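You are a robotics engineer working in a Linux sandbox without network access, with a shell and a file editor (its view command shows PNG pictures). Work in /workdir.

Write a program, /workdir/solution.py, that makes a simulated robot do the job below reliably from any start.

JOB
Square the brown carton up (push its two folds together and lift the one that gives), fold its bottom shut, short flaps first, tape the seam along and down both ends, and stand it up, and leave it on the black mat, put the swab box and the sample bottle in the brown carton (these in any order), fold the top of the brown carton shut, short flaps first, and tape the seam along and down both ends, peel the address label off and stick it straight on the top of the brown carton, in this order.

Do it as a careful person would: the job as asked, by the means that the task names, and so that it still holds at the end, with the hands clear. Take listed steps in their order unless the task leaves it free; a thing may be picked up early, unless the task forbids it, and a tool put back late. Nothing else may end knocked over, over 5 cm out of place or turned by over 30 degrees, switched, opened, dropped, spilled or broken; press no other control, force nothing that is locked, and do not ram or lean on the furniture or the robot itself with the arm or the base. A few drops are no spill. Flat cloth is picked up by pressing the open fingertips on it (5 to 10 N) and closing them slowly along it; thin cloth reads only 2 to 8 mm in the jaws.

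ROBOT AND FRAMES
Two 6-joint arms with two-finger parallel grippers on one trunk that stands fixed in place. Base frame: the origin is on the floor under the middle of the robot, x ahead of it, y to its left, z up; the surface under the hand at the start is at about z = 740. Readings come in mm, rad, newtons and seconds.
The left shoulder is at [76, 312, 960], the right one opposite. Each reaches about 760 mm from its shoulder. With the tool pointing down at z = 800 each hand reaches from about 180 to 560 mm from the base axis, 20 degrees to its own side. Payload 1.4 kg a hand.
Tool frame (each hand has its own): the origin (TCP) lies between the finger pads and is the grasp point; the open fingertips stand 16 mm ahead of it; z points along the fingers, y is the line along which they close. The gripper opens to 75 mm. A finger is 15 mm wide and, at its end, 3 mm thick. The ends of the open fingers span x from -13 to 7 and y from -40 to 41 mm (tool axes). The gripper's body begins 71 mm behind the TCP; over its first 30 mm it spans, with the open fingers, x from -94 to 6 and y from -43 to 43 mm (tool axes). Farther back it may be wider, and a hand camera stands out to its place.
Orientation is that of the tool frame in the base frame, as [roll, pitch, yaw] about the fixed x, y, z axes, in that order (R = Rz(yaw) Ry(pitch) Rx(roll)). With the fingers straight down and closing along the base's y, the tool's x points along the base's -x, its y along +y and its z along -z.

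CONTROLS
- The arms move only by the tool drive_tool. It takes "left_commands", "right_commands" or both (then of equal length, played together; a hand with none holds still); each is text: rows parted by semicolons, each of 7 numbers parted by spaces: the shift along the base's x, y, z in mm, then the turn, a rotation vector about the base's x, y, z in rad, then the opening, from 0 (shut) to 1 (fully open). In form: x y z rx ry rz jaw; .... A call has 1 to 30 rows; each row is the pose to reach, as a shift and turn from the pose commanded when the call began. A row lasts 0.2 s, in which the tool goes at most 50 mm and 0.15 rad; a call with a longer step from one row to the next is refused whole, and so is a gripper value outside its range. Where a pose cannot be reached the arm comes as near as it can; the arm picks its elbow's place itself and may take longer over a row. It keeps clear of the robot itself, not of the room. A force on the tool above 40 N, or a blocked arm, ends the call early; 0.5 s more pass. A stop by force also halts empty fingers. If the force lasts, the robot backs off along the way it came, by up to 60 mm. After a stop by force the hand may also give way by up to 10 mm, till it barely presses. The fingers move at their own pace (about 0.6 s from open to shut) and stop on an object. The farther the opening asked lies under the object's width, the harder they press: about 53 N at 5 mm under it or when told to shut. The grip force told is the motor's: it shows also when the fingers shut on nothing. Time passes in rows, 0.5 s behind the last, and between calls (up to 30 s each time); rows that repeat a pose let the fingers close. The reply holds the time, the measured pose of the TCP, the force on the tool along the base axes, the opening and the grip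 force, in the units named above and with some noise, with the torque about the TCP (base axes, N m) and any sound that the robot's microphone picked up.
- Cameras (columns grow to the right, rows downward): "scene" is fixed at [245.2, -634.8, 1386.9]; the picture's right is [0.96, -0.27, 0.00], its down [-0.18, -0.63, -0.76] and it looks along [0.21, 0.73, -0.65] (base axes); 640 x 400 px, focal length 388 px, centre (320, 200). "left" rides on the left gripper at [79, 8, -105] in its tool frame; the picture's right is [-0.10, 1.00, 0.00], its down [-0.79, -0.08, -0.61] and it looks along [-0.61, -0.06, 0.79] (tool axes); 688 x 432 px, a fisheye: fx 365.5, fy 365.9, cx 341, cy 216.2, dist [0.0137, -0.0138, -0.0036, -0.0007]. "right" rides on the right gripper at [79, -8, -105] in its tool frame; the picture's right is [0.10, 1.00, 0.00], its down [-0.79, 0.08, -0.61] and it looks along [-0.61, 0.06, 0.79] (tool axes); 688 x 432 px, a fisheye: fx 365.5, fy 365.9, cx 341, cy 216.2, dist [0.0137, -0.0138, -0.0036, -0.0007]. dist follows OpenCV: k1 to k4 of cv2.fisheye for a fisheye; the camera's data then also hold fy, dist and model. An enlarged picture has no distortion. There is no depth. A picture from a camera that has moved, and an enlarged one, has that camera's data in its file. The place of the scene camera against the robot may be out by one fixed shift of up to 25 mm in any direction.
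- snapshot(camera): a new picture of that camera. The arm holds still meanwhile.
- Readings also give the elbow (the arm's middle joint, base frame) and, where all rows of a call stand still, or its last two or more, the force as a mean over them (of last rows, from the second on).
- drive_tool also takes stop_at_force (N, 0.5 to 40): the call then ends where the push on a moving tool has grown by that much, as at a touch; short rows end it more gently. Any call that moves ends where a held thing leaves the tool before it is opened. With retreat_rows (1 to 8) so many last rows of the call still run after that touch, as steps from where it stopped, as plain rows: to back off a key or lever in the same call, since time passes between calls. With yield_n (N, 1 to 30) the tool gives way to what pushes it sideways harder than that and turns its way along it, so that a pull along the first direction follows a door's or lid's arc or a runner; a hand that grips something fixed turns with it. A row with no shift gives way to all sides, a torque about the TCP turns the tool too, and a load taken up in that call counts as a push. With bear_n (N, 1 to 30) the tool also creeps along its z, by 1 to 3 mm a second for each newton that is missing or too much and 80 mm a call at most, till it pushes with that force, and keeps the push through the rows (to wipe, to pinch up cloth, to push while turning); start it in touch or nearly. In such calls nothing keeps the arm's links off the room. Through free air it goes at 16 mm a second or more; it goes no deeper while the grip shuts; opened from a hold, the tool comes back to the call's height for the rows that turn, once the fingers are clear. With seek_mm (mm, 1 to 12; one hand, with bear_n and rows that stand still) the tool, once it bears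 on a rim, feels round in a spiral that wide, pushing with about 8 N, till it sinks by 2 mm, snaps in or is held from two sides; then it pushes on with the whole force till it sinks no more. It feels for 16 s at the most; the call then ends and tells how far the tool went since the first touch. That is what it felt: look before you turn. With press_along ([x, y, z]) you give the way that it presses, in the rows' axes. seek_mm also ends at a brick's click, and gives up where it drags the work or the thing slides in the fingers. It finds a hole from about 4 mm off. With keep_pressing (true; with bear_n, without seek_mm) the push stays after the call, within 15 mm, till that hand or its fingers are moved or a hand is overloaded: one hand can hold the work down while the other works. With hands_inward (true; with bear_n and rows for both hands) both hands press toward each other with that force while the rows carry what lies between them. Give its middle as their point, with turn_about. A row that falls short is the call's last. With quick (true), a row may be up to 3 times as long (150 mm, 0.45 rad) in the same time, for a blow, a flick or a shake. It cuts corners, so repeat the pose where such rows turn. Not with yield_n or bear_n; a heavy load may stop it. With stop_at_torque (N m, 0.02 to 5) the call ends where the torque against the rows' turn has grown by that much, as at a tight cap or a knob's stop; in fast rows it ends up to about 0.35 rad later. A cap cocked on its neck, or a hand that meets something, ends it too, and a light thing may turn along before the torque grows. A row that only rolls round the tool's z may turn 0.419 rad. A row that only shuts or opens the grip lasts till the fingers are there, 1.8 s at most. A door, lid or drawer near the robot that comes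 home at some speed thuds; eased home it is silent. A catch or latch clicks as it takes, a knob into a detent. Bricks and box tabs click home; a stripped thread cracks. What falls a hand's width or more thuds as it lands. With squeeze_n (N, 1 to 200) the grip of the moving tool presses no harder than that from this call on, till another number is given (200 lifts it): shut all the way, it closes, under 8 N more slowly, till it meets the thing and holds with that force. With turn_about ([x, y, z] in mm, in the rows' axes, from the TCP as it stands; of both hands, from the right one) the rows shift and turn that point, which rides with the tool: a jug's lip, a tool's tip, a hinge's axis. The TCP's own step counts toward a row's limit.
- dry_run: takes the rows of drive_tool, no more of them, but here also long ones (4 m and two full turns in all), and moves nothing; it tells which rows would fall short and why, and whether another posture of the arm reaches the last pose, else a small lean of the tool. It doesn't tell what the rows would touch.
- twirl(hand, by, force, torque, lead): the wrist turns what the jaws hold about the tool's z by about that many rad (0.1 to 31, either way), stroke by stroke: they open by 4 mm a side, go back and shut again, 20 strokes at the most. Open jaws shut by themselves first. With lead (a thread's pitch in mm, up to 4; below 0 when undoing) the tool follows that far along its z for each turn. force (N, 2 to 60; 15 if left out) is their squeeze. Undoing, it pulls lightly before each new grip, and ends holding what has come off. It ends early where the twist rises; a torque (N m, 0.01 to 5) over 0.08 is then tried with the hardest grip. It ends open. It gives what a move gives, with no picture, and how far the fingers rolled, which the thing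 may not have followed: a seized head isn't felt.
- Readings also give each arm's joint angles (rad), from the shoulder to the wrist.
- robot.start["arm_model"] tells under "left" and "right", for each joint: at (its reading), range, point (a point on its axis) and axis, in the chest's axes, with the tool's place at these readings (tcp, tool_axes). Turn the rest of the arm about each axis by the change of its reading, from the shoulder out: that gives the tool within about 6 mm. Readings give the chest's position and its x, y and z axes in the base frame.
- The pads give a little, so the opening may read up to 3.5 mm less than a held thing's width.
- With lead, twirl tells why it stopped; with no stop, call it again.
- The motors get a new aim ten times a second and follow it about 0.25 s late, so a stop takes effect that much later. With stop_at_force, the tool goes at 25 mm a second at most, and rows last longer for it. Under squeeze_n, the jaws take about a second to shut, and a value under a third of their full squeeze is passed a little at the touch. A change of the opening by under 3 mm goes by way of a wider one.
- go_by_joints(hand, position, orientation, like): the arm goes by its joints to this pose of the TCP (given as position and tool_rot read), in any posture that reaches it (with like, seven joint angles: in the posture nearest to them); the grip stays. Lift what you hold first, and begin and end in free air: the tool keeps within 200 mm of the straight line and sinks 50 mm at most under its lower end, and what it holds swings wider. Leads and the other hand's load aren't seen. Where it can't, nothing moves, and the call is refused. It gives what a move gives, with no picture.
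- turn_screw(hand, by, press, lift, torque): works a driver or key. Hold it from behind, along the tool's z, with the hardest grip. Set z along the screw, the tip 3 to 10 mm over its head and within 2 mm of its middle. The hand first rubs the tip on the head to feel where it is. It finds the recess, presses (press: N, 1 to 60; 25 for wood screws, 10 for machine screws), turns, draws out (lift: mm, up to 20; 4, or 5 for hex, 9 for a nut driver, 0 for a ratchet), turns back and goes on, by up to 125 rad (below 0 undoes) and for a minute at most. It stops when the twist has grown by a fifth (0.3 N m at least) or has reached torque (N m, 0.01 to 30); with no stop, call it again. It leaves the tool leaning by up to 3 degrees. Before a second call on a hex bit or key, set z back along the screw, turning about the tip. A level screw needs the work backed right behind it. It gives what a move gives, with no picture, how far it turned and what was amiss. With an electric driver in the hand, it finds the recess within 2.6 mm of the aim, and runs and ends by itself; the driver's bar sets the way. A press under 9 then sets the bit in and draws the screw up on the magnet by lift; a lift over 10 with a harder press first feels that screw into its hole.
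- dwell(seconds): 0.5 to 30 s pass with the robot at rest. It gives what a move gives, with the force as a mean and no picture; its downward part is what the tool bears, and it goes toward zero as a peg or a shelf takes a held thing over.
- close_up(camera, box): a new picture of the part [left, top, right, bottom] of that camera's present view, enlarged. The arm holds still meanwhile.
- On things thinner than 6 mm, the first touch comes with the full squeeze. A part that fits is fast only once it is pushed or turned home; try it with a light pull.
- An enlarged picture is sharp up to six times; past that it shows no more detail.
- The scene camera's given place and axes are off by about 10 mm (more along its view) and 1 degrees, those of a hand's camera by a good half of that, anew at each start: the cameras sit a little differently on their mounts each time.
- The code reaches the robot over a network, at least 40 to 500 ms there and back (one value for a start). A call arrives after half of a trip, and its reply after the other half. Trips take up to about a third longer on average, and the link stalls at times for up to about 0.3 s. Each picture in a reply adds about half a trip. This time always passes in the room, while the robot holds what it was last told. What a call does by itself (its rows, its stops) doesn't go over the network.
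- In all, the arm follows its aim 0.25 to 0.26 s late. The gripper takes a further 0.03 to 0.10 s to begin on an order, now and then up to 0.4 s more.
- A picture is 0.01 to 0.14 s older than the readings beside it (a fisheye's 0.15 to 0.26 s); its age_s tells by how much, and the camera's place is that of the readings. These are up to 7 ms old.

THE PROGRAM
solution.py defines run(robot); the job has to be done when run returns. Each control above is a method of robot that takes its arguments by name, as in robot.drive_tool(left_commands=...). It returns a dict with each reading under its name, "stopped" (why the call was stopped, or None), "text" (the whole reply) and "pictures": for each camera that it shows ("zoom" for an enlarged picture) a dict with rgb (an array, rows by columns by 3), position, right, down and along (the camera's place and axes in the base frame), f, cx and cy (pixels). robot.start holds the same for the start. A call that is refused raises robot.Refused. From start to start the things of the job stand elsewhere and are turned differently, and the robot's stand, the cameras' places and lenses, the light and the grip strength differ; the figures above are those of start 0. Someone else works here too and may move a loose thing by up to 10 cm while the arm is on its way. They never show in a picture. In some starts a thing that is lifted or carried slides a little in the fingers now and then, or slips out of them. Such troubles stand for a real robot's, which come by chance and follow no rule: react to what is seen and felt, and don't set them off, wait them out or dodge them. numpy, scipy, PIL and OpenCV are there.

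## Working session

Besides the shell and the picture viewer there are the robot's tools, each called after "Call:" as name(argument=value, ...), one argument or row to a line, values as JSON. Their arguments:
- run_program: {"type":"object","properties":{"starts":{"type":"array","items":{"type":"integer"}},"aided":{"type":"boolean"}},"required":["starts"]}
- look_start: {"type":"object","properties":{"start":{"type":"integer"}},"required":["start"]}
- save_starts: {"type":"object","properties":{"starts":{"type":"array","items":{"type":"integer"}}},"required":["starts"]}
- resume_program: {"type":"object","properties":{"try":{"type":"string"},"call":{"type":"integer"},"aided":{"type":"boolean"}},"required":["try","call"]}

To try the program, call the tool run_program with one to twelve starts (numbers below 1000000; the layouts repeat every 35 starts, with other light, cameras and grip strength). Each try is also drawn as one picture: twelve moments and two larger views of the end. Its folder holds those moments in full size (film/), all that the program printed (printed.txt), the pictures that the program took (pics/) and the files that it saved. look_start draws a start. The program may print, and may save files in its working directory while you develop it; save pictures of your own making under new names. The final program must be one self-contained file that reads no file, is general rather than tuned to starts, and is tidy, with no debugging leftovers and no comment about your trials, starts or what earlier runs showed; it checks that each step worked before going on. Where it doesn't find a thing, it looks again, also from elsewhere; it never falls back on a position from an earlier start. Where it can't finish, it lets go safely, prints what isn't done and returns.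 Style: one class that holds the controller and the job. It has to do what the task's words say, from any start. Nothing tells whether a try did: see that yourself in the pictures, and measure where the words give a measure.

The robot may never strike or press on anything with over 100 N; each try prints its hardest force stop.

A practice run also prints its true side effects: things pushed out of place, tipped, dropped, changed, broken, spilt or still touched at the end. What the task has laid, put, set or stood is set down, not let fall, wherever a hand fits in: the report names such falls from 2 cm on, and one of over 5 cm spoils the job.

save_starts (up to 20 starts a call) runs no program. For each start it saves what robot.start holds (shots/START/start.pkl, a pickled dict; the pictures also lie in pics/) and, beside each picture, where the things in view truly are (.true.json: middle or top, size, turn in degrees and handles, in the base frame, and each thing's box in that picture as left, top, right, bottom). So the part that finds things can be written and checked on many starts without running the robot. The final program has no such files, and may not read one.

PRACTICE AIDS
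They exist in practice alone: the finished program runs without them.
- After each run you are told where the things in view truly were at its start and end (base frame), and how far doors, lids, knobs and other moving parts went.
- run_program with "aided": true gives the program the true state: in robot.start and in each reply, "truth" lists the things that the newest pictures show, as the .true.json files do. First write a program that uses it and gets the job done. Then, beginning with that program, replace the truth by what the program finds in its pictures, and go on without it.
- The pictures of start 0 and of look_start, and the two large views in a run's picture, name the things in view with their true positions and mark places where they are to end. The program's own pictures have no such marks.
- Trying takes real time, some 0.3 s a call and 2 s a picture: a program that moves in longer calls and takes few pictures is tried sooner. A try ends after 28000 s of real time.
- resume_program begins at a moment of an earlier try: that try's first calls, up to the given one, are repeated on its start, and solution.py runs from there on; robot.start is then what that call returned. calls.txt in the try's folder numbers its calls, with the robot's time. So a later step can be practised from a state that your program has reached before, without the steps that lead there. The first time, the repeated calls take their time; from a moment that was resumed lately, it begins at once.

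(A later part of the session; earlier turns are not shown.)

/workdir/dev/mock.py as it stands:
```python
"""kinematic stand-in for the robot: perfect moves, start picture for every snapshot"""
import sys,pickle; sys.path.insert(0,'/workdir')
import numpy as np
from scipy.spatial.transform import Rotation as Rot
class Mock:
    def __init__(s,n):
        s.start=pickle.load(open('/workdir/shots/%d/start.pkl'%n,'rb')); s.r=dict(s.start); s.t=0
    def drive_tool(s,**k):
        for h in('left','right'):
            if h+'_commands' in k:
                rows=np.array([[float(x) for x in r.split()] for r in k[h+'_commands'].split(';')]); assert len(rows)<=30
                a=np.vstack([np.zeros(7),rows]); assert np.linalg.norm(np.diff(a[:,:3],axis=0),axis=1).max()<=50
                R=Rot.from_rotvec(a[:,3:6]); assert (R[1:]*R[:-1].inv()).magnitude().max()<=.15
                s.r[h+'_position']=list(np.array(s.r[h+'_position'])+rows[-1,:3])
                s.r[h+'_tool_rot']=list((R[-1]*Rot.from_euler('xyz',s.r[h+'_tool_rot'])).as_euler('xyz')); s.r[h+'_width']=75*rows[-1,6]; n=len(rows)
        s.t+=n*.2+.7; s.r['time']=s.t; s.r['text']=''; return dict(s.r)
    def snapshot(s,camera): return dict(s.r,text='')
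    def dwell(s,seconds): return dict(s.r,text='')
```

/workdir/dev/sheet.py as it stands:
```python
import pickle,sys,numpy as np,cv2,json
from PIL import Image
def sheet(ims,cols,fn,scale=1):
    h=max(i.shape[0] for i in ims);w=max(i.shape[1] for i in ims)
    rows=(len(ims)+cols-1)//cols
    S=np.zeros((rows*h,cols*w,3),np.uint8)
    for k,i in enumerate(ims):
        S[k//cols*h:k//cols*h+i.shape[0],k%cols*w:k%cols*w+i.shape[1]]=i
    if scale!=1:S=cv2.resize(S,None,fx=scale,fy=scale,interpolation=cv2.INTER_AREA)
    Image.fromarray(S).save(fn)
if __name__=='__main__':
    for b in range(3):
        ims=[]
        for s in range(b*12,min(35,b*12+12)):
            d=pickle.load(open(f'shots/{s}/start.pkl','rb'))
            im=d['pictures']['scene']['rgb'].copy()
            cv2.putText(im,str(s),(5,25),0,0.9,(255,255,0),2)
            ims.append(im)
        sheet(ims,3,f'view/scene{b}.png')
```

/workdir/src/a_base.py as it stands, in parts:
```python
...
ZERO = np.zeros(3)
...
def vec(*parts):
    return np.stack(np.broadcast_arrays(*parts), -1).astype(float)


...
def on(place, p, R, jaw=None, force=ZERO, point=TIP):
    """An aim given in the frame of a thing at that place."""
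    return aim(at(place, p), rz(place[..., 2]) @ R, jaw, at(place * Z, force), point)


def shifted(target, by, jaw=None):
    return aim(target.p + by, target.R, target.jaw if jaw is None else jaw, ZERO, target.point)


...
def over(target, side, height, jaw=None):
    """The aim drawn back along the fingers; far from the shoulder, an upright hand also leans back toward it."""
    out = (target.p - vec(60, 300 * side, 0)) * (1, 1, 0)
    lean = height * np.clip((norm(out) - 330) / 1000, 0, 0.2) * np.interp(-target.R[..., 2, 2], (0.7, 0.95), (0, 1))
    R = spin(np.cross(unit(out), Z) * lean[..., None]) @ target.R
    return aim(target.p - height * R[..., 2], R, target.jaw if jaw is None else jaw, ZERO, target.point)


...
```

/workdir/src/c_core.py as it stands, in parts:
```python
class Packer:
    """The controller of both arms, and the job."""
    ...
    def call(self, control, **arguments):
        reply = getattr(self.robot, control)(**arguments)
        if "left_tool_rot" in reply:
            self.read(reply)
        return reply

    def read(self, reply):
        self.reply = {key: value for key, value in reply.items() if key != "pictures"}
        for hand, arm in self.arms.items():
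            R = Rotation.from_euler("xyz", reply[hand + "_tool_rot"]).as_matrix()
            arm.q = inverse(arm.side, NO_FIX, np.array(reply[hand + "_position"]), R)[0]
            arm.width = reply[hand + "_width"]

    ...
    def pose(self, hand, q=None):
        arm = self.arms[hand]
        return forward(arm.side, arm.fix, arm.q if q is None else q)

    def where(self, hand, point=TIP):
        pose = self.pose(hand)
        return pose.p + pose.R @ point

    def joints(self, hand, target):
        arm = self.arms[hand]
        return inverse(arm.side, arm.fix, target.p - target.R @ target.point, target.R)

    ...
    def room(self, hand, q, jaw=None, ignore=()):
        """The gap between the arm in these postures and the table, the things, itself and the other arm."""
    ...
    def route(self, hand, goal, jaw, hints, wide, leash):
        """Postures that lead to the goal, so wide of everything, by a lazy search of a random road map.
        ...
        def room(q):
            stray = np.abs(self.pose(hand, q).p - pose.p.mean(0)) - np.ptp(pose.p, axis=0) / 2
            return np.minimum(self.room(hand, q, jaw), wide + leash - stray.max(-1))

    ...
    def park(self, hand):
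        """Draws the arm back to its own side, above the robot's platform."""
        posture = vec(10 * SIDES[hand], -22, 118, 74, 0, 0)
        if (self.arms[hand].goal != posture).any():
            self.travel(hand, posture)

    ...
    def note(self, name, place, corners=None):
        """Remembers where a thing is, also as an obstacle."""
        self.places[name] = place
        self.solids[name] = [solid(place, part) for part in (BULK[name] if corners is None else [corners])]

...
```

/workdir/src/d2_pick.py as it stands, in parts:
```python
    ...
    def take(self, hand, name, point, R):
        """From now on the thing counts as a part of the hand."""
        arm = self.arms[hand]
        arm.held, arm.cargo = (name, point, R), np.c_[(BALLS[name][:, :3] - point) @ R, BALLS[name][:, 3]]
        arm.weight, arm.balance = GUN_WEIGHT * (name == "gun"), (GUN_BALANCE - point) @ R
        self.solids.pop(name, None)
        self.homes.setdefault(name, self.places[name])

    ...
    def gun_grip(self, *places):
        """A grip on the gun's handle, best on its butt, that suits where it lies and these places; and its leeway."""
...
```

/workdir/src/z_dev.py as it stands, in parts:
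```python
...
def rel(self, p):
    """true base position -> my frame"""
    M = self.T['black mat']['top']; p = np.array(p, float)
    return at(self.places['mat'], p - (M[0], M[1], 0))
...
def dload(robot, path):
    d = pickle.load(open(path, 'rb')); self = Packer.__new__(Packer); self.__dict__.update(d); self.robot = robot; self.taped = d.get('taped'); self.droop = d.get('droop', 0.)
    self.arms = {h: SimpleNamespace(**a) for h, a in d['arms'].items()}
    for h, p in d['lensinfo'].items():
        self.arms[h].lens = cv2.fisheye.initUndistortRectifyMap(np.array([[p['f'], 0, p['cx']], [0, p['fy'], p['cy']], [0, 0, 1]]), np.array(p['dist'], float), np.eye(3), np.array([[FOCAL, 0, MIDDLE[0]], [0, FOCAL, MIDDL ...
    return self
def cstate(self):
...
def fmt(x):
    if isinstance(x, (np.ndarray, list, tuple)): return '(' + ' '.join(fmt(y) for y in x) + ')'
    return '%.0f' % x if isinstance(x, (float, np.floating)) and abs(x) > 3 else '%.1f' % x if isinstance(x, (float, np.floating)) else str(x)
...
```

```bash
cd /workdir; for s in 86 102; do echo == $s; grep -n "DONE 3" runs/101_start$s/log.txt; awk '/DONE 3/{f=1} f' runs/101_start$s/log.txt | cut -c1-200 | head -34; done
```

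```text
== 86
39:DONE 3 lay the tape gun ready call 94 time 200.3
DONE 3 lay the tape gun ready call 94 time 200.3
98 lying_tube (484 -201 -22) 90 C=[ 482 -205  744] y-113 t0 LW=91
98 plan (481 -77 6) (25 10) 34
102 carry 5 l(494 -88 789) F(5 5 -1) r(416 -278 795) F(-3 -5 0) C=[ 485 -196  744] y-115 t0 LW=91
103 carry 8 l(446 22 914) F(3 5 0) r(475 -182 915) F(-1 -5 -1) C=[405 -87 883] y-85 t98 LW=90
104 carry -3 l(446 23 900) F(-1 7 3) r(476 -181 902) F(1 -8 3) C=[410 -86 863] y-85 t90 LW=90
105 carry None l(446 51 942) F(0 0 0) r(477 -210 945) F(-1 0 -1) C=[410 -86 863] y-85 t90 LW=90
109 standing_tube (482 -79 6) 93 C=[410 -85 863] y-85 t90 LW=90
DONE 4 stand the carton on end call 109 time 239.8
114 see (483 -80 5) 0 (685 612 594 573 552 528) (0.9 0.9) C=[411 -86 863] y-85 t90 LW=90
114 plan 19 (12)
118 fold 0 (2.8 4) (2.0 2.0) l(454 20 968) F(-2 1 0) r(471 -184 968) F(3 0 0) C=[411 -87 863] y-85 t90 LW=90
119 fold 31 (30 30) (1.6 1.5) l(457 -6 962) F(-4 4 1) r(469 -159 961) F(2 -4 5) C=[412 -87 863] y-85 t90 LB=27 LW=90 RB=27
120 fold 58 (55 58) (1.7 1.6) l(459 -24 946) F(-1 2 4) r(467 -139 944) F(3 -2 3) C=[412 -87 863] y-85 t90 LB=52 LW=90 RB=57
121 fold 83 (81 82) (2.1 1.6) l(460 -35 924) F(-2 3 3) r(467 -131 923) F(0 -2 4) C=[412 -87 863] y-85 t90 LB=78 LW=90 RB=82
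122 fold 109 (108 107) (2.5 1.8) l(461 -33 898) F(-2 2 4) r(468 -133 900) F(0 -2 3) C=[412 -87 863] y-85 t90 LB=105 LW=90 RB=108
123 fold 135 (133 135) (2.6 2.1) l(460 -22 878) F(1 -2 3) r(470 -144 878) F(-5 2 0) C=[412 -87 863] y-85 t90 LB=128 LW=90 RB=134
124 fold 154 (153 152) (3.0 2.2) l(459 -8 866) F(-1 0 0) r(471 -156 867) F(4 2 2) C=[412 -87 863] y-85 t90 LB=148 LW=90 RB=151
TROUBLE move<_dmove<lift_off<fold_short RuntimeError('the left hand cannot reach [459.  -8. 996.]')
134 see (486 -134 10) 1 (703 741 703 692 654 642) (0.9 0.9) C=[ 414 -149  863] y-78 t90 LB=88 LW=89 RB=91
134 plan 22 (-59)
TROUBLE travel<_dtravel<bring<fold_short RuntimeError('the right hand cannot reach its next pose')
144 see (486 -135 12) 1 (665 714 671 671 629 619) (0.9 0.9) C=[ 415 -149  863] y-78 t90 LB=88 LW=89 RB=91
144 plan 22 (-81)
TROUBLE travel<_dtravel<bring<fold_short RuntimeError('the right hand cannot reach its next pose')
154 see (485 -135 12) 1 (724 780 733 716 669 667) (0.9 0.9) C=[ 415 -149  863] y-78 t90 LB=88 LW=89 RB=91
154 plan 22 (-80)
TROUBLE travel<_dtravel<bring<fold_short RuntimeError('the right hand cannot reach its next pose')
164 see (486 -134 12) 1 (625 690 636 613 558 569) (0.9 1.0) C=[ 415 -149  863] y-78 t90 LB=88 LW=89 RB=91
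164 plan 22 (-83)
TROUBLE travel<_dtravel<bring<fold_short RuntimeError('the right hand cannot reach its next pose')
170 plan gun grip 0 (29 0.0) 11
171 plan gun grip 0 (29 0.0) 11
173 locate gun (601 -411 44) (2.3 -0.8 0.4) 0.9 1.0 C=[ 415 -149  863] y-78 t90 LB~88 LW~89 RB=91
== 102
42:DONE 3 lay the tape gun ready call 104 time 233.5
DONE 3 lay the tape gun ready call 104 time 233.5
108 lying_tube (412 -4 -6) 90 C=[411  -3 744] y-93 t0 LW=91
108 plan (468 -77 5) (25 10) 43
112 carry 5 l(390 110 790) F(1 6 -1) r(369 -97 795) F(0 -7 -1) C=[411   3 744] y-94 t0 LW=91
113 carry 8 l(435 24 917) F(-4 7 -1) r(459 -181 914) F(-2 -5 0) C=[392 -84 885] y-81 t98 LW=91
114 carry -3 l(435 23 903) F(-2 7 3) r(460 -182 901) F(1 -6 1) C=[397 -85 865] y-82 t90 LW=91
115 carry None l(434 53 942) F(1 -1 -1) r(462 -209 944) F(-1 1 -1) C=[396 -84 863] y-82 t90 LW=91
119 standing_tube (468 -77 5) 94 C=[395 -83 863] y-82 t90 LW=91
DONE 4 stand the carton on end call 119 time 278.1
124 see (469 -78 4) 0 (743 665 644 646 623 599) (1.0 0.9) C=[395 -83 863] y-82 t90 LW=91
124 plan 16 (12)
128 fold 0 (2.8 2.2) (2.0 2.0) l(436 23 968) F(-2 0 0) r(452 -182 968) F(3 0 1) C=[396 -84 863] y-82 t90 LW=91
129 fold 30 (29 29) (1.6 1.7) l(440 -1.7 962) F(-3 5 2) r(450 -157 962) F(3 -3 3) C=[396 -83 863] y-82 t90 LB=27 LW=90 RB=26
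130 fold 57 (56 56) (1.8 1.8) l(441 -22 946) F(-1 3 3) r(448 -138 946) F(1 -2 4) C=[396 -83 863] y-82 t90 LB=54 LW=90 RB=53
131 fold 84 (80 82) (1.9 2.0) l(443 -31 925) F(-1 2 3) r(447 -128 923) F(-1 -2 4) C=[396 -83 863] y-82 t90 LB=79 LW=90 RB=80
132 fold 108 (106 106) (2.5 2.3) l(443 -30 900) F(-2 2 3) r(447 -129 900) F(1 0 4) C=[396 -83 863] y-82 t90 LB=105 LW=90 RB=105
133 fold 134 (135 135) (2.7 2.6) l(443 -17 878) F(0 0 3) r(449 -142 877) F(0 1 4) C=[396 -83 863] y-82 t90 LB=132 LW=90 RB=133
134 fold 154 (154 156) (2.7 2.4) l(442 -4 865) F(-3 0 1) r(451 -155 865) F(1 2 2) C=[396 -83 863] y-82 t90 LB=152 LW=90 RB=152
TROUBLE move<_dmove<lift_off<fold_short RuntimeError('the left hand cannot reach [442.  -4. 996.]')
144 see (464 -123 15) 1 (645 694 641 643 589 582) (0.9 1.0) C=[ 394 -139  863] y-71 t90 LB=90 LW=89 RB=78
144 plan 22 (-65)
TROUBLE travel<_dtravel<bring<fold_short RuntimeError('the right hand cannot reach its next pose')
154 see (463 -124 15) 1 (578 648 567 601 520 518) (0.9 0.9) C=[ 394 -139  863] y-71 t90 LB=90 LW=89 RB=78
154 plan 22 (-67)
TROUBLE travel<_dtravel<bring<fold_short RuntimeError('the right hand cannot reach its next pose')
164 see (466 -121 14) 1 (683 734 672 685 622 615) (0.9 1.0) C=[ 394 -139  863] y-71 t90 LB=90 LW=89 RB=78
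164 plan 22 (-51)
TROUBLE travel<_dtravel<bring<fold_short RuntimeError('the right hand cannot reach its next pose')
175 see (465 -123 15) 1 (689 768 704 686 620 633) (0.9 1.0) C=[ 395 -139  863] y-71 t90 LB=90 LW=89 RB=78
175 plan 22 (-63)
TROUBLE travel<_dtravel<bring<fold_short RuntimeError('the right hand cannot reach its next pose')
181 plan gun grip 0 (-15 0.0) 1.2
181 plan gun grip 180 (-10 0.0) -145
181 plan gun grip 0 (-17 4) 10
```

```bash
cd /workdir; awk '/DONE 12/{f=1} f' runs/101_start101/log.txt | cut -c1-220 | head -60; echo; awk '/DONE 12/{f=1} f' runs/101_start41/log.txt | cut -c1-220 | head -40
```

```text
DONE 12 fold and tape the long top flaps call 512 time 1244.1
512 plan (367 -14 0.2) (25 10) 47
516 carry 5 l(408 62 819) F(-2 6 -2) r(420 -145 817) F(-1 -4 0) C=[481 -34 794] y-87 t90 BB=90 BT=90 FB~90 FT=90 LB=89 LT=90 LW=87 RB=89 RT=90
517 carry 8 l(374 89 818) F(-1 4 -1) r(375 -120 816) F(3 -6 0) C=[443 -12 794] y-90 t90 BB~90 BT=90 FB=90 FT=90 LB=89 LT=90 LW=87 RB=89 RT=90
518 carry -3 l(374 89 817) F(-3 6 3) r(375 -119 815) F(0 -8 4) C=[442 -12 794] y-90 t90 BB~90 BT=90 FB=90 FT=90 LB=89 LT=90 LW=87 RB=89 RT=90
519 carry None l(373 117 858) F(1 1 0) r(372 -148 858) F(0 0 -1) C=[442 -12 794] y-90 t90 BB~90 BT=90 FB~90 FT=90 LB=89 LT=90 LW=87 RB=89 RT=90
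523 see (372 -14 -0.2) 0 (587) (0.9 1.0) C~[442 -12 794] y-90 t90 BB=90 BT=90 FB~90 FT=90 LB=89 LT=90 LW=87 RB=89 RT=90
DONE 13 leave the carton on the mat call 523 time 1276.8
527 see (371 -13 0.2) 0 (551) (0.9 1.0) C=[442 -12 794] y-90 t90 BB~90 BT=90 FB~90 FT=90 LB=89 LT=90 LW=87 RB=89 RT=90
527 label (463 62 -4) (93 74 -5) (0.1 0.7) C=[442 -12 794] y-90 t90 BB~90 BT=90 FB~90 FT=90 LB=89 LT=90 LW=87 RB=89 RT=90
528 plan (58 0.0 -0.0) 15
530 locate label (511 311 10) (0.3 4 1.4) 0.9 1.0 C=[442 -12 794] y-90 t90 BB~90 BT=90 FB~90 FT=90 LB=89 LT=90 LW=87 RB~89 RT=90
535 at label l(469 302 816) F(-1 0 -1) r(215 -330 977) F(0 -1 0) C=[442 -12 794] y-90 t90 BB~90 BT~90 FB=90 FT=90 LB=89 LT=90 LW=87 RB~89 RT=90
536 half l(471 304 823) F(1 0 -2) r(215 -330 977) F(0 0 0) C=[442 -12 794] y-90 t90 L (506 307 821) y-81 t0 (815 827)
537 shut l(473 304 826) F(-1 0 2) r(215 -330 977) F(0 0 0) C=[442 -12 794] y-90 t90 L (508 307 825) y-81 t0 (815 836)
538 peeled l(494 306 966) F(3 1 -1) r(215 -330 977) F(0 0 -1) C=[442 -12 794] y-90 t90 L (518 310 936) y-80 t45 (898 974)
543 held label (0.0 0.0 0.0) (-1.8 92 0.2 -13) 1.0 C=[442 -12 794] y-90 t90 L (372 -28 921) y-179 t42 (885 956)
546 label down l(368 19 856) F(0 0 2) r(371 -90 918) F(0 0 0) C=[442 -12 794] y-90 t90 L (368 -18 856) y-180 t0 (846 865)
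552 label free l(368 95 880) F(0 -1 -2) r(370 -41 892) F(1 0 -2) C=[442 -12 794] y-90 t90 L (368 -16 847) y-180 t0 (846 847)
562 see (371 -13 -0.6) 0 (405) (0.8 1.0) C=[442 -11 794] y-90 t90 L (368 -15 847) y-180 t0 (846 847)
562 label (367 -16 0.2) (-3 -2.5 0.8) (0.9 1.0) C=[442 -11 794] y-90 t90 L (368 -15 847) y-180 t0 (846 847)
DONE 14 stick the label on call 562 time 1376.0
562 plan gun grip 0 (0.0 0.0) 22
563 plan gun grip 0 (0.0 0.0) 22
565 locate gun (242 -218 128) (-9 7 1.2) 0.6 1.0 C=[442 -11 794] y-90 t90 L (368 -15 847) y-180 t0 (846 847)
565 locate gun (243 -219 128) (-8 6 1.4) 0.6 1.0 C=[442 -11 794] y-90 t90 L (368 -15 847) y-180 t0 (846 847)
567 locate gun (243 -219 129) (0.1 -0.2 0.4) 0.6 0.9 C=[442 -11 794] y-90 t90 L (368 -15 847) y-180 t0 (846 847)
567 locate gun (352 -71 239) (109 148 110) 0.8 1.0 C=[442 -11 794] y-90 t90 L (368 -15 847) y-180 t0 (846 847)
567 plan gun grip 0 (-19 0.0) -150
567 plan gun grip 180 (-15 0.0) -153
567 plan gun grip 0 (-30 -25) -107
567 plan gun grip 180 (-15 -25) -83
570 locate gun (381 -42 248) (25 18 10) 0.3 1.0 C=[442 -11 794] y-90 t90 L (368 -15 847) y-180 t0 (846 847)
570 locate gun (462 -83 341) (106 -23 103) 0.4 1.0 C=[442 -11 794] y-90 t90 L (368 -15 847) y-180 t0 (846 847)
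570 locate gun (370 -62 253) (14 -2.2 15) 0.2 1.0 C=[442 -11 794] y-90 t90 L (368 -15 847) y-180 t0 (846 847)
572 locate gun (338 -70 241) (-18 -10 2.4) 0.0 1.0 C=[442 -11 794] y-90 t90 L (368 -15 847) y-180 t0 (846 847)
572 locate gun (253 -212 146) (-103 -152 -93) 0.5 0.0 C=[442 -11 794] y-90 t90 L (368 -15 847) y-180 t0 (846 847)
572 locate gun (357 -52 246) (1.1 8 7) 0.1 1.0 C=[442 -11 794] y-90 t90 L (368 -15 847) y-180 t0 (846 847)
574 locate gun (364 -36 216) (7 24 -22) 0.0 1.1 C~[442 -10 794] y-90 t90 L (368 -15 847) y-180 t0 (846 847)
574 locate gun (401 261 113) (45 321 -126) 0.3 0.8 C~[442 -10 794] y-90 t90 L (368 -15 847) y-180 t0 (846 847)
574 locate gun (358 -68 223) (2.0 -8 -15) 0.0 1.0 C~[442 -10 794] y-90 t90 L (368 -15 847) y-180 t0 (846 847)
576 locate gun (353 -55 260) (-3 4 22) 0.0 0.7 C=[442 -10 794] y-90 t90 L (368 -15 847) y-180 t0 (846 847)
576 locate gun (249 -222 132) (-107 -162 -106) 0.9 0.4 C=[442 -10 794] y-90 t90 L (368 -15 847) y-180 t0 (846 847)
576 plan gun grip 0 (0.0 0.0) 23
579 locate gun (243 -217 128) (-5 6 0.5) 0.7 0.9 C=[442 -10 794] y-90 t90 L (368 -15 847) y-180 t0 (846 847)
579 locate gun (242 -217 128) (-5 6 0.7) 0.7 1.0 C=[442 -10 794] y-90 t90 L (368 -15 847) y-180 t0 (846 847)
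581 locate gun (244 -219 129) (1.5 -2.8 0.7) 0.6 0.8 C=[442 -10 794] y-90 t90 L (368 -15 847) y-180 t0 (846 847)
581 locate gun (352 -71 238) (110 146 110) 0.8 1.0 C=[442 -10 794] y-90 t90 L (368 -15 847) y-180 t0 (846 847)
581 plan gun grip 0 (-19 0.0) -151
581 plan gun grip 180 (-15 0.0) -154
581 plan gun grip 0 (-30 -25) -107
581 plan gun grip 180 (-15 -25) -83
TROUBLE pick<return_gun RuntimeError('there is no room to grip the gun')
585 plan gun grip 0 (-19 0.0) -151
585 plan gun grip 180 (-15 0.0) -154
585 plan gun grip 0 (-30 -25) -107
585 plan gun grip 180 (-15 -25) -83
586 plan gun grip 0 (-19 0.0) -151
586 plan gun grip 180 (0.0 0.0) -54
586 plan gun grip 0 (-31 -25) -107

DONE 12 fold and tape the long top flaps call 442 time 1066.4
442 plan (379 -55 1.7) (25 10) 48
446 carry 5 l(412 40 818) F(0 5 0) r(414 -168 815) F(2 -7 -3) C=[481 -61 794] y-91 t90 BB=90 BT=90 FB~90 FT=90 LB=89 LT=90 LW=88 RB=89 RT=90
447 carry 8 l(383 48 817) F(-2 7 0) r(387 -160 815) F(1 -7 0) C=[453 -52 794] y-91 t90 BB=90 BT=90 FB~90 FT=90 LB=89 LT=90 LW=88 RB=89 RT=90
448 carry -3 l(383 48 817) F(-1 7 2) r(387 -160 814) F(-2 -7 4) C=[453 -52 794] y-91 t90 BB=90 BT=90 FB~90 FT=90 LB=89 LT=90 LW=88 RB=89 RT=90
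449 carry None l(380 76 859) F(1 0 0) r(386 -186 858) F(0 0 -2) C=[453 -52 794] y-91 t90 BB~90 BT=90 FB~90 FT=90 LB=89 LT=90 LW=88 RB=89 RT=90
453 see (382 -54 0.9) 0 (505) (0.9 1.0) C=[453 -51 794] y-91 t90 BB~90 BT=90 FB~90 FT=90 LB=89 LT=90 LW=88 RB=89 RT=90
DONE 13 leave the carton on the mat call 453 time 1095.5
457 see (381 -55 1.2) 0 (536) (0.9 1.0) C=[453 -51 794] y-91 t90 BB~90 BT=90 FB~90 FT=90 LB=89 LT=90 LW=88 RB=89 RT=90
457 label (479 -97 -13) (97 -44 -14) (0.3 0.9) C=[453 -51 794] y-91 t90 BB~90 BT=90 FB~90 FT=90 LB=89 LT=90 LW=88 RB=89 RT=90
458 plan (58 1.9 -15) 12
460 locate label (526 305 0.8) (6 13 2.1) 0.9 1.0 C~[453 -51 794] y-91 t90 BB~90 BT=90 FB~90 FT=90 LB=89 LT=90 LW=88 RB~89 RT=90
463 at label l(483 290 816) F(-2 0 2) r(236 -324 981) F(0 0 -1) C~[453 -51 794] y-91 t90 BB~90 BT=90 FB~90 FT=90 LB=89 LT=90 LW=88 RB~89 RT=90
464 half l(484 290 820) F(-1 0 -1) r(236 -324 982) F(0 0 1) C~[453 -51 794] y-91 t90 L (517 301 821) y-92 t0 (815 826)
465 shut l(486 291 825) F(0 0 1) r(236 -324 982) F(0 0 0) C~[453 -51 794] y-91 t90 L (519 301 825) y-91 t1 (815 836)
466 peeled l(509 291 965) F(3 0 0) r(236 -324 982) F(0 0 0) C~[453 -51 794] y-91 t90 L (531 300 935) y-91 t45 (897 974)
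470 held label (0.0 0.0 0.0) (-11 92 2.2 -14) 1.0 C=[453 -51 794] y-91 t90 L (391 -69 921) y178 t42 (885 957)
473 label down l(370 -23 857) F(0 0 1) r(383 -130 918) F(-1 0 0) C=[453 -51 794] y-91 t90 L (380 -60 857) y180 t3 (847 867)
479 label free l(367 52 881) F(0 0 -1) r(381 -81 892) F(2 0 -2) C=[453 -51 794] y-91 t90 L (380 -57 847) y179 t0 (847 848)
489 see (381 -55 0.7) 0 (410) (0.8 1.0) C=[453 -51 794] y-91 t90 L (380 -57 847) y180 t0 (847 848)
489 label (379 -57 0.7) (-2.0 -1.6 -0.1) (0.9 1.0) C=[453 -51 794] y-91 t90 L (380 -57 847) y180 t0 (847 848)
DONE 14 stick the label on call 489 time 1190.0
489 plan gun grip 0 (0.0 0.0) 23
490 plan gun grip 0 (0.0 0.0) 23
492 locate gun (242 -236 124) (-6 5 1.5) 0.8 0.9 C=[453 -51 794] y-91 t90 L (380 -57 847) y180 t0 (847 848)
494 locate gun (243 -239 125) (0.8 -2.5 0.4) 0.7 0.8 C=[453 -51 794] y-91 t90 L (380 -57 847) y180 t0 (847 848)
497 grip gun 22 23 l(215 338 979) F(0 0 -1) r(301 -292 749) F(0 1 -1) C=[453 -51 794] y-91 t90 L (380 -57 847) y180 t0 (847 848)
510 put gun (410 -276 17) l(215 338 979) F(0 0 0) r(342 -313 819) F(0 0 -2) C=[502  24 794] y-48 t90 L (452 -30 847) y-138 t0 (847 848)
511 locate gun (422 -275 17) (12 0.9 0.3) 0.9 1.0 C=[502  24 794] y-48 t90 L (452 -30 847) y-138 t0 (847 848)
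DONE 15 put the tape gun back call 511 time 1232.7
END calls 515 cpu 77 time 1238.8 troubles 0 MB 277
```

```bash
cd /workdir; ls runs/101_start101/ | grep -n "v.*locate_gun" | tail -40 | head -30; ls runs/101_start41/film; sed -n '497,512p' runs/101_start41/calls.txt | cut -c1-200; cat dev/mont.py
```

```text
270:v60_locate_gun.jpg
271:v61_locate_gun.jpg
272:v62_locate_gun.jpg
273:v63_locate_gun.jpg
274:v64_locate_gun.jpg
275:v65_locate_gun.jpg
276:v66_locate_gun.jpg
277:v67_locate_gun.jpg
278:v68_locate_gun.jpg
279:v69_locate_gun.jpg
280:v70_locate_gun.jpg
281:v71_locate_gun.jpg
282:v72_locate_gun.jpg
283:v73_locate_gun.jpg
284:v74_locate_gun.jpg
285:v75_locate_gun.jpg
286:v76_locate_gun.jpg
287:v77_locate_gun.jpg
288:v78_locate_gun.jpg
289:v79_locate_gun.jpg
290:v80_locate_gun.jpg
291:v81_locate_gun.jpg
292:v82_locate_gun.jpg
293:v83_locate_gun.jpg
294:v84_locate_gun.jpg
295:v85_locate_gun.jpg
296:v86_locate_gun.jpg
297:v87_locate_gun.jpg
298:v88_locate_gun.jpg
299:v89_locate_gun.jpg
00_0s.png
01_42s.png
02_91s.png
03_132s.png
04_192s.png
05_289s.png
06_409s.png
07_571s.png
08_786s.png
09_923s.png
10_1078s.png
11_1239s.png
497 1209.0 s drive_tool
498 1210.6 s drive_tool
499 1217.3 s drive_tool
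500 1218.5 s drive_tool
501 1220.5 s drive_tool
502 1221.8 s drive_tool
503 1223.2 s drive_tool
504 1224.6 s drive_tool
505 1225.8 s drive_tool
506 1227.0 s drive_tool
507 1228.2 s drive_tool
508 1229.3 s drive_tool
509 1231.0 s drive_tool
510 1232.7 s drive_tool
511 1233.0 s snapshot
512 1234.3 s drive_tool
import sys,numpy as np,cv2
sys.path.insert(0,'/workdir/dev')
from sheet import sheet
from PIL import Image
# usage: mont.py out cols scale files...
out,cols,scale=sys.argv[1],int(sys.argv[2]),float(sys.argv[3])
ims=[]
for f in sys.argv[4:]:
    im=np.array(Image.open(f).convert('RGB'))
    cv2.putText(im,f.split('/')[-1][:-4],(5,20),0,0.6,(255,255,0),2)
    ims.append(im)
sheet(ims,cols,'/workdir/view/'+out+'.png',scale)
```

```bash
cd /workdir; ls runs/101_start101/v*locate_gun.jpg | sort -V | head -24 | tr '\n' ' '; ls runs/101_start41/v*.jpg | sort -V | tail -5; cat > /tmp/u1.py <<'E'
exec(open('/workdir/dev/ld.py').read())
P=dload(Mock(0),'runs/101_start41/step14.pkl')
print(P.places, P.homes, P.stage)
for k,v in P.solids.items():
    if k in('carton','gun'): print(k,[(a,b) for a,b,c in v])
E
python3 /tmp/u1.py; cat dev/ld.py
```

```text
runs/101_start101/v03_locate_gun.jpg runs/101_start101/v04_locate_gun.jpg runs/101_start101/v09_locate_gun.jpg runs/101_start101/v10_locate_gun.jpg runs/101_start101/v17_locate_gun.jpg runs/101_start101/v18_locate_gun.jpg runs/101_start101/v41_locate_gun.jpg runs/101_start101/v42_locate_gun.jpg runs/101_start101/v52_locate_gun.jpg runs/101_start101/v53_locate_gun.jpg runs/101_start101/v54_locate_gun.jpg runs/101_start101/v55_locate_gun.jpg runs/101_start101/v56_locate_gun.jpg runs/101_start101/v57_locate_gun.jpg runs/101_start101/v58_locate_gun.jpg runs/101_start101/v59_locate_gun.jpg runs/101_start101/v60_locate_gun.jpg runs/101_start101/v61_locate_gun.jpg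 runs/101_start101/v62_locate_gun.jpg runs/101_start101/v63_locate_gun.jpg runs/101_start101/v64_locate_gun.jpg runs/101_start101/v65_locate_gun.jpg runs/101_start101/v66_locate_gun.jpg runs/101_start101/v67_locate_gun.jpg runs/101_start41/v41_see.jpg
runs/101_start41/v42_label.jpg
runs/101_start41/v43_locate_gun.jpg
runs/101_start41/v44_locate_gun.jpg
runs/101_start41/v45_locate_gun.jpg
{'mat': array([333.8,  10. ,   1.7]), 'flat': array([324.7,  14. ,   7.1]), 'gun': array([ 248.3, -241.4,  122.8]), 'box': array([345.4, 271.6, -18.5]), 'bottle': array([213.5, 319.1,   1.3]), 'label': array([525.7, 304.7,   0.8]), 'carton': array([381.2, -55.4,   0.7])} {'gun': array([ 410.2, -276. ,   16.6]), 'box': array([345.4, 271.6, -18.5]), 'bottle': array([213.5, 319.1,   1.3])} [ 248.3 -241.4  122.8]
carton [(array([381.2, -55.4, 795. ]), array([ 73.5, 103.5,  53. ]))]
gun [(array([ 310.3, -306.2,  762.5]), array([65. , 12. , 22.5])), (array([ 221.9, -214.4,  769. ]), array([56., 56., 29.])), (array([ 215.8, -117.2,  769. ]), array([32.5, 24. , 29. ]))]
import sys,glob; sys.path.insert(0,'/workdir/dev')
from mock import *
exec(''.join(open(f).read() for f in sorted(glob.glob('/workdir/src/[a-e]*_*.py')))+open('/workdir/src/z_dev.py').read())
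Packer.call=_call
def views(run):
    V=pickle.load(open(glob.glob('/workdir/runs/%s*/views.pkl'%run)[0],'rb'))
    for v in V: v.rgb,v.red,v.yellow,v.light=(x.astype('f4') for x in (v.rgb,v.red,v.yellow,v.light))
    return V
```

```bash
cd /workdir; python3 dev/mont.py a 2 1 runs/101_start101/v52_locate_gun.jpg runs/101_start101/v55_locate_gun.jpg runs/101_start41/v44_locate_gun.jpg runs/101_start41/v45_locate_gun.jpg; cat > /tmp/u1.py <<'E'
exec(open('/workdir/dev/ld.py').read())
P=dload(Mock(0),'runs/101_start41/step14.pkl')
P.park('left')
P.note('gun', vec(243,-239,125))
pt,R=P.gun_grip(P.homes['gun'])[0]
g=on(P.places['gun'],pt,R,0,point=ZERO)
a=P.arms['right']; a.goal=a.q=a.ordered=P.joints('right',shifted(g,33*Z))[0]; a.jaw=0; a.width=22
P.take('right','gun',pt,R)
t=on(P.homes['gun'],pt,R,point=ZERO); hover=over(shifted(t,35*Z),-1,25)
goal=P.joints('right',hover)[0]
print(a.q,goal)
for s in range(4):
  for wide,leash in [(38, 110), (30, 150), (22, 150),(22,1e9),(14,1e9)]:
    path=P.route('right',goal,.3,(),wide,leash)
    if path is not None: break
  marks=np.vstack([a.goal,path]); print(wide,leash)
  for p,q in zip(marks,marks[1:]):
    Q=np.linspace(p,q,9); pose=P.pose('right',Q); print('  ',fmt(q),fmt(pose.p[[4,8]]),fmt(P.room('right',Q,.3)))
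E
python3 /tmp/u1.py
```

```text
489 plan gun grip 0 (0.0 0.0) 20
[  11.1    6.2  144.8   31.3   -1.8 -111.3] [ -1.1  21.8 116.3  44.3  -2.  -15.1]
30 150
   (13 -23 132 49 -8 -110) ((337 -288 883) (344 -291 976)) (-12 0.1 11 20 21 31 43 50 50)
   (-14 12 119 62 -2.7 -38) ((313 -351 918) (267 -379 877)) (50 50 50 50 42 36 50 49 30)
   (-1.1 22 116 44 -2.0 -15) ((307 -351 851) (343 -314 826)) (30 36 44 50 50 48 41 34 24)
30 150
   (19 -6 137 44 14 -70) ((293 -254 828) (275 -215 861)) (-12 -6 -0.9 4 8 10 13 17 24)
   (-4 -3 134 47 11 -79) ((295 -265 865) (303 -318 869)) (24 24 20 17 19 21 25 27 29)
   (-14 12 117 48 -14 -30) ((317 -372 876) (328 -420 881)) (29 29 32 44 50 43 50 50 50)
   (-1.1 22 116 44 -2.0 -15) ((341 -368 852) (343 -314 826)) (50 50 50 48 45 45 46 35 24)
22 150
   (3.0 -15 137 43 5 -104) ((323 -294 851) (334 -302 907)) (-12 -2.3 7 15 18 18 24 32 44)
   (-10 6 134 27 -20 -54) ((339 -371 882) (330 -431 858)) (44 33 27 17 14 32 50 47 39)
   (-1.1 22 116 44 -2.0 -15) ((341 -375 837) (343 -314 826)) (39 34 31 29 24 25 31 28 24)
22 150
   (0.5 -12 128 49 -4 -114) ((339 -310 865) (356 -337 940)) (-12 1.1 13 24 27 25 25 32 45)
   (-19 14 116 44 0.6 -12) ((346 -379 904) (347 -394 865)) (45 47 50 50 50 24 50 50 46)
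   (-1.1 22 116 44 -2.0 -15) ((349 -353 845) (343 -314 826)) (46 46 46 48 50 50 50 37 24)
```

View /workdir/view/a.png

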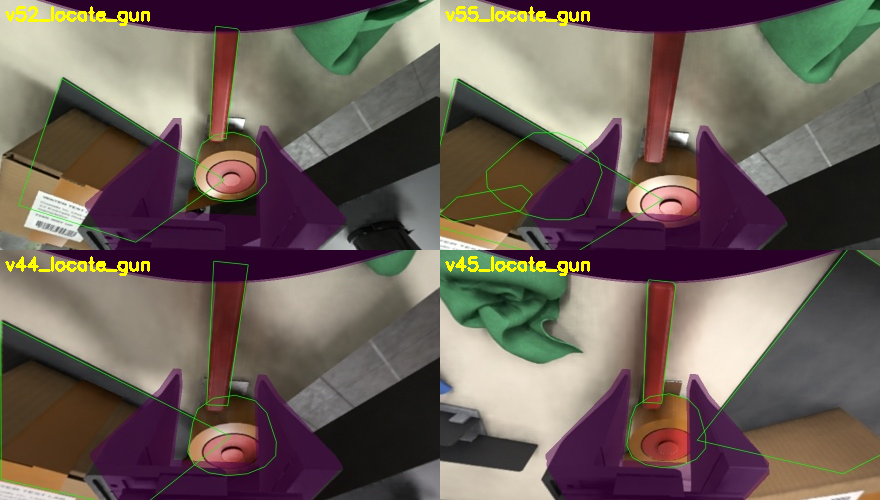

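```bash
cd /workdir; grep -h -A2 "plan lower" runs/10[01]_*/log.txt runs/09[39]_*/log.txt | cut -c1-150 | head -40; grep -h "held gun" runs/10[01]_*/log.txt | sed 's/C[=~].*//' | awk '{print $7,$8,$9,$10,$12,$13,$14,$15,$16}' | head -50 | paste - -
```

```text
631 plan lower -2 -8
635 put gun (351 -309 52) l(421 -60 988) F(0 1 0) r(333 -359 814) F(-1 -1 -2) C=[483 -51 794] y-84 t90 BB~90 BT=90 FB=90 FT=90 LB~89 LT=90 LW=87 RB~89
638 locate gun (353 -309 53) (1.8 0.0 0.5) 0.9 1.0 C=[483 -51 794] y-84 t90 BB=90 BT=90 FB=90 FT=90 LB~89 LT~90 LW~87 RB=89 RT=92
--
204 plan lower -2 -11
208 put gun (509 -318 8) l(249 326 983) F(0 0 0) r(451 -348 815) F(8 -1 0) C=[ 395 -138  863] y-71 t90 LB~90 LW~89 RB=78
209 locate gun (519 -319 8) (10 -0.9 -0.1) 0.9 1.0 C=[ 395 -138  863] y-71 t90 LB~90 LW~89 RB=78
--
485 plan lower -2 -9
489 put gun (441 -362 91) l(257 392 1017) F(0 -1 0) r(455 -410 812) F(1 0 -1) C=[477 -72 794] y-87 t90 BB~90 BT=90 FB=90 FT=90 LB~89 LT~90 LW~87 RB~89
493 see (405 -77 2.7) 0 (427) (0.9 0.9) C=[477 -72 794] y-87 t90 BB=90 BT=90 FB=90 FT=90 LB~89 LT=90 LW=87 RB~89 RT=90
--
260 plan lower 9 -10
261 down (-2.3 -17 -6) l(490 -33 794) F(-6 5 6) r(243 -324 981) F(0 1 -1) C=[532 -49 798] y-97 t90 BB=90 FB=90 LB=90 LW=87 RB=90
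264 out l(476 -49 967) F(5 -6 2) r(242 -324 981) F(1 0 0) C=[532 -51 794] y-97 t90 BB=90 FB=90 LB=89 LW=87 RB~89
--
737 plan lower -2 -9
741 put gun (549 -286 83) l(251 380 1017) F(0 0 0) r(547 -338 809) F(5 0 0) C=[520 -30 794] y-82 t90 BB~90 BT~90 FB~90 FT=90 LB~89 LT~91 LW~88 RB=89 R
745 see (449 -42 7) 0 (442) (0.9 1.0) C=[520 -29 794] y-82 t90 BB=90 BT=90 FB~90 FT=90 LB~89 LT=91 LW=88 RB=89 RT=93
(4 5 0.1 2.1)     	(11 4 -1.5 1.6)     
(4 7 -0.1 1.0)     	(8 12 1.1 1.6)     
(2.9 4 -0.6 0.2)     	(2.3 4 2.6 2.0)     
(10 -0.4 0.8 1.6)     	(5 -3 1.5 -1.8)     
(5 5 1.1 0.9)     	(4 -7 -0.3 3)     
(7 9 -2.7 -1.7)     	(9 6 2.2 0.7)     
(6 2.8 -1.7 -0.0)     	(9 -1.9 -2.7 1.4)     
(14 9 -5 0.1)     	(7 6 -2.7 1.0)     
(8 4 -3 0.7)     	(7 8 0.2 -1.4)     
(6 -0.0 1.5 1.4)     	(8 10 -2.2 -0.1)     
(4 5 2.1 0.8)     	(7 10 5 1.7)     
(9 6 -2.5 -0.1)     	(6 3 -4 0.3)     
(3 -1.5 2.8 0.7)     	(8 6 1.3 0.7)     
(13 0.6 0.7 -0.3)     	(4 6 -2.9 1.2)     
(8 6 -4 0.1)     	(4 6 6 1.3)     
(5 8 -3.0 0.3)     	(8 5 -1.9 0.2)     
(7 9 0.9 1.5)     	(9 8 -2.9 1.6)     
(9 1.6 -2.5 0.4)     	(-0.0 10 3 1.6)     
(8 5 -0.6 0.9)     	(12 -3 -0.9 1.6)     
(10 5 -1.8 1.9)     	(14 4 -0.6 0.8)     
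(11 7 -3 -1.1)     	(12 9 3 1.3)     
(11 9 -2.3 0.2)     	(8 -10 -3 4)     
(9 4 -0.2 -2.5)     	(9 8 -3 1.6)     
(10 7 -7 0.0)     	
```

```bash
cd /workdir; for d in runs/101_start*/ runs/100_start*/; do echo -n "$d "; grep -E "put gun" $d/log.txt | sed -E 's/l\(.*r\(/r(/; s/F\([^)]*\)//g; s/ t90.*//' | tail -1 | tr '\n' ' '; grep -E " label \(" $d/log.txt | tail -1 | sed -E 's/.*(C[=~][^t]*).*/\1/'; done; sed -n 1,45p runs/101_start94/log.txt | cut -c1-200 | sed 's/C[=~].*//'
```

```text
runs/101_start101/ 504 put gun (251 -225 127) r(294 -255 816)  C=[481 -38 794] y-87 C=[442 -11 794] y-90 
runs/101_start102/ 208 put gun (509 -318 8) r(451 -348 815)  C=[ 395 -138  863] y-71 runs/101_start104/ 549 put gun (511 -274 7) r(422 -302 815)  C=[525 -15 794] y-89 C=[525 -15 794] y-89 
runs/101_start41/ 510 put gun (410 -276 17) r(342 -313 819)  C=[502  24 794] y-48 C=[453 -51 794] y-91 
runs/101_start72/ 486 put gun (503 -297 11) r(423 -329 820)  C=[524 -66 794] y-88 C=[524 -66 794] y-88 
runs/101_start75/ 509 put gun (480 -342 13) r(408 -375 818)  C=[522 -60 794] y-85 C=[522 -60 794] y-85 
runs/101_start82/ 502 put gun (558 -392 12) r(479 -423 818)  C=[524 -60 794] y-87 C=[524 -60 794] y-87 
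runs/101_start86/ 193 put gun (694 -444 11) r(591 -477 804)  C=[ 415 -149  863] y-78 runs/101_start88/ 559 put gun (351 -359 8) r(280 -388 820)  C=[ 454 -108  794] y-91 C=[ 454 -108  794] y-91 
runs/101_start91/ 512 put gun (442 -258 10) r(370 -287 819)  C=[521 -24 794] y-89 C=[521 -24 794] y-89 
runs/101_start94/ 571 put gun (498 -270 5) r(421 -293 819)  C=[499  -8 794] y-90 C=[499  -8 794] y-90 
runs/101_start96/ 553 put gun (366 -359 7) r(293 -386 820)  C=[477 -72 794] y-87 C=[477 -72 794] y-87 
runs/100_start47/ 528 put gun (557 -389 13) r(479 -421 818)  C=[522 -64 794] y-86 C=[522 -64 794] y-86 
runs/100_start51/ 307 put gun (696 -445 11) r(586 -476 801)  C=[ 409 -163  145] y-89 t180 BB~90 FB~90 LB~90 LW~89 RB~90 runs/100_start52/ 504 put gun (516 -304 10) r(440 -334 820)  C=[532 -47 794] y-83 C=[532 -47 794] y-83 
runs/100_start53/ 713 put gun (350 -362 9) r(278 -392 819)  C=[484 -51 794] y-84 runs/100_start56/ 541 put gun (442 -257 10) r(370 -288 821)  C=[526 -24 794] y-89 C=[526 -24 794] y-89 
runs/100_start59/ 641 put gun (497 -272 4) r(420 -295 818)  C=[506  -8 794] y-82 C=[506  -8 794] y-82 
runs/100_start61/ 619 put gun (365 -358 8) r(290 -386 819)  C=[460 -59 794] y-91 C=[460 -59 794] y-91 
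runs/100_start63/ 502 put gun (456 -261 9) r(383 -288 817)  C=[534 -27 794] y-89 C=[534 -27 794] y-89 
runs/100_start65/ 507 put gun (479 -358 15) r(409 -394 819)  C~[520 -53 794] y-84 C=[520 -53 794] y-84 
runs/100_start66/ 738 put gun (364 -267 13) r(293 -304 819)  C=[442 -11 794] y-91 C=[442 -11 794] y-91 
runs/100_start67/ runs/100_start69/ 623 put gun (510 -274 7) r(434 -298 819)  C=[539 -12 794] y-80 C=[539 -12 794] y-80 
DONE 0 survey the table call 24 time 47.4
mat(-2.4 0.6 -0.1) flat(1.6 -2.9 0.5) apex (-0.6 6 0.3 6) (-5 2.5 -4 3) gun(1.7 -2.0 0.1) box(6 0.8 -0.6) bottle(6 0.8 0.0) label(7 1.0 -1.2)
24 plan box False (180 0.0 0.0 12) -8
25 plan box True (0.0 0.0 6 38) -0.5
27 locate box (397 327 -89) (-6 1.9 0.2) 0.9 0.7 
32 locate box (394 333 -90) (-2.8 6 -0.8) 0.8 0.6 
   [33] stopped in row 2 (left hand): the force on the tool passed its limit at 56 N (the readings are from after the stop); the commanded pose is now the measured one (-9 28 106 50 -1.9 83) (-10 -22 
TROUBLE drive<move<_dmove<reach<pick<fetch<make_room RuntimeError('a move was cut short: stopped in row 2 (left hand): the force on the tool passed its limit at 56 N (the readings are from after the s
37 plan box False (0.0 0.0 0.0 12) -4
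38 plan box True (180 4 13 14) 4
40 locate box (398 329 -89) (4 -4 1.6) 0.9 0.9 
42 locate box (398 329 -89) (0.2 -0.3 -0.5) 0.9 1.0 
48 grip box 48 4 l(403 344 760) F(-1 -1 1) r(226 -329 978) F(0 0 -1) 
49 plan (371 372 -54) 10
61 put box (371 372 -54) l(358 372 827) F(3 1 -2) r(226 -329 978) F(0 0 0) 
61 plan bottle False (1.6 10 0.0 0.0) 41
DONE 1 make room call 61 time 107.3
65 lying_tube (396 89 -9) 2.2 
65 site (393 55 -3.0) 18 (396 89 -9) 10
70 floor -24 20 (24 28) (0.0 2.0) (7429 7462) l(385 213 742) F(-3 2 10) r(326 -166 741) F(-5 -8 25) 
71 near 12 l(385 212 743) F(-4 6 11) r(327 -165 742) F(-3 -8 9) 
72 near 12 l(385 212 743) F(-6 7 10) r(337 -163 748) F(0 -1 -2) 
73 near 7 l(385 211 742) F(-5 10 16) r(337 -156 749) F(0 -1 0) 
74 near 2 l(385 210 742) F(-7 12 17) r(336 -152 748) F(0 0 1) 
75 near -3 l(385 210 742) F(-6 13 15) r(336 -147 748) F(0 -1 1) 
76 touch 286 l(390 163 763) F(1 0 -1) r(344 -120 766) F(0 0 0) 
81 lying_tube (404 102 -10) 2.4 
81 site (397 53 1.7) 21 (404 102 -10) 4
81 drag (392 33 -10) (400 -17 1.7) 10 12
90 lying_tube (396 57 2.1) 0.8 
90 site (376 51 0.8) 20 (396 57 2.1) 14
95 floor -24 7 (30 27) (0.0 2.0) (7427 7464) l(367 178 742) F(-2 1 7) r(381 -206 741) F(2 -2 8) 
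96 near 12 l(367 173 743) F(-3 0 2) r(383 -200 746) F(-1 1 0) 
97 near 12 l(368 173 743) F(-2 1 1) r(380 -200 744) F(1 0 -2) 
98 near 7 l(368 168 743) F(-1 1 1) r(381 -195 747) F(0 0 -1) 
99 near 2 l(368 163 743) F(0 0 -1) r(382 -190 748) F(2 0 -1) 
100 near -3 l(368 157 744) F(-1 0 0) r(381 -186 747) F(1 -1 0) 
101 touch 337 l(368 154 746) F(0 11 0) r(382 -182 749) F(0 -9 0) 
102 lift l(369 149 786) F(1 23 0) r(382 -178 750) F(2 -24 -4) 
103 rock 335 14 l(369 157 745) F(-1 13 0) r(380 -169 823) F(2 -13 2) 
108 lying_tube (398 63 1.7) 2.3 
108 site (376 52 0.8) 20 (398 63 1.7) 14
113 floor -30 5 (29 28) (0.0 2.0) (7430 7497) l(365 185 742) F(-2 2 10) r(376 -201 741) F(-2 -1 6) 
114 near 12 l(365 183 743) F(-2 6 7) r(375 -195 748) F(-1 0 -1) 
115 near 12 l(365 183 743) F(-2 4 7) r(375 -196 750) F(1 0 -1) 
```

```bash
cd /workdir; cat >> /tmp/prep41.py <<'E'
E
python3 - <<'E'
import re
s=open('/workdir/src/z_dev.py').read()
if 'PIECES' not in s:
    s+='''
PIECES = False
_drive = Packer.drive
def _ddrive(self, orders, jaws, hold=0, **o):
    if not (PIECES and self.arms['right'].held and len(orders.get('right', [])) > 8): return _drive(self, orders, jaws, hold, **o)
    for k in range(0, len(orders['right']), 4):
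        _drive(self, {h: q[k:k + 4] for h, q in orders.items()}, {h: j[k:k + 4] for h, j in jaws.items()}, 0, **o); self.call('snapshot', camera='scene'); t = self.T['red tape gun']
        print('   piece', fmt(self.where('right')), 'gun', fmt(rel(self, t['centre'])), t['yaw'], t['tilt'], t.get('foot_top_z'), cstate(self)[:60])
    return ''
Packer.drive = _ddrive
'''
    open('/workdir/src/z_dev.py','w').write(s)
E
PREP="globals().update(PATHS=True, PIECES=True)" ./res 101_start41 15
```

```text
101_start41 call 489
2432 solution.py
```

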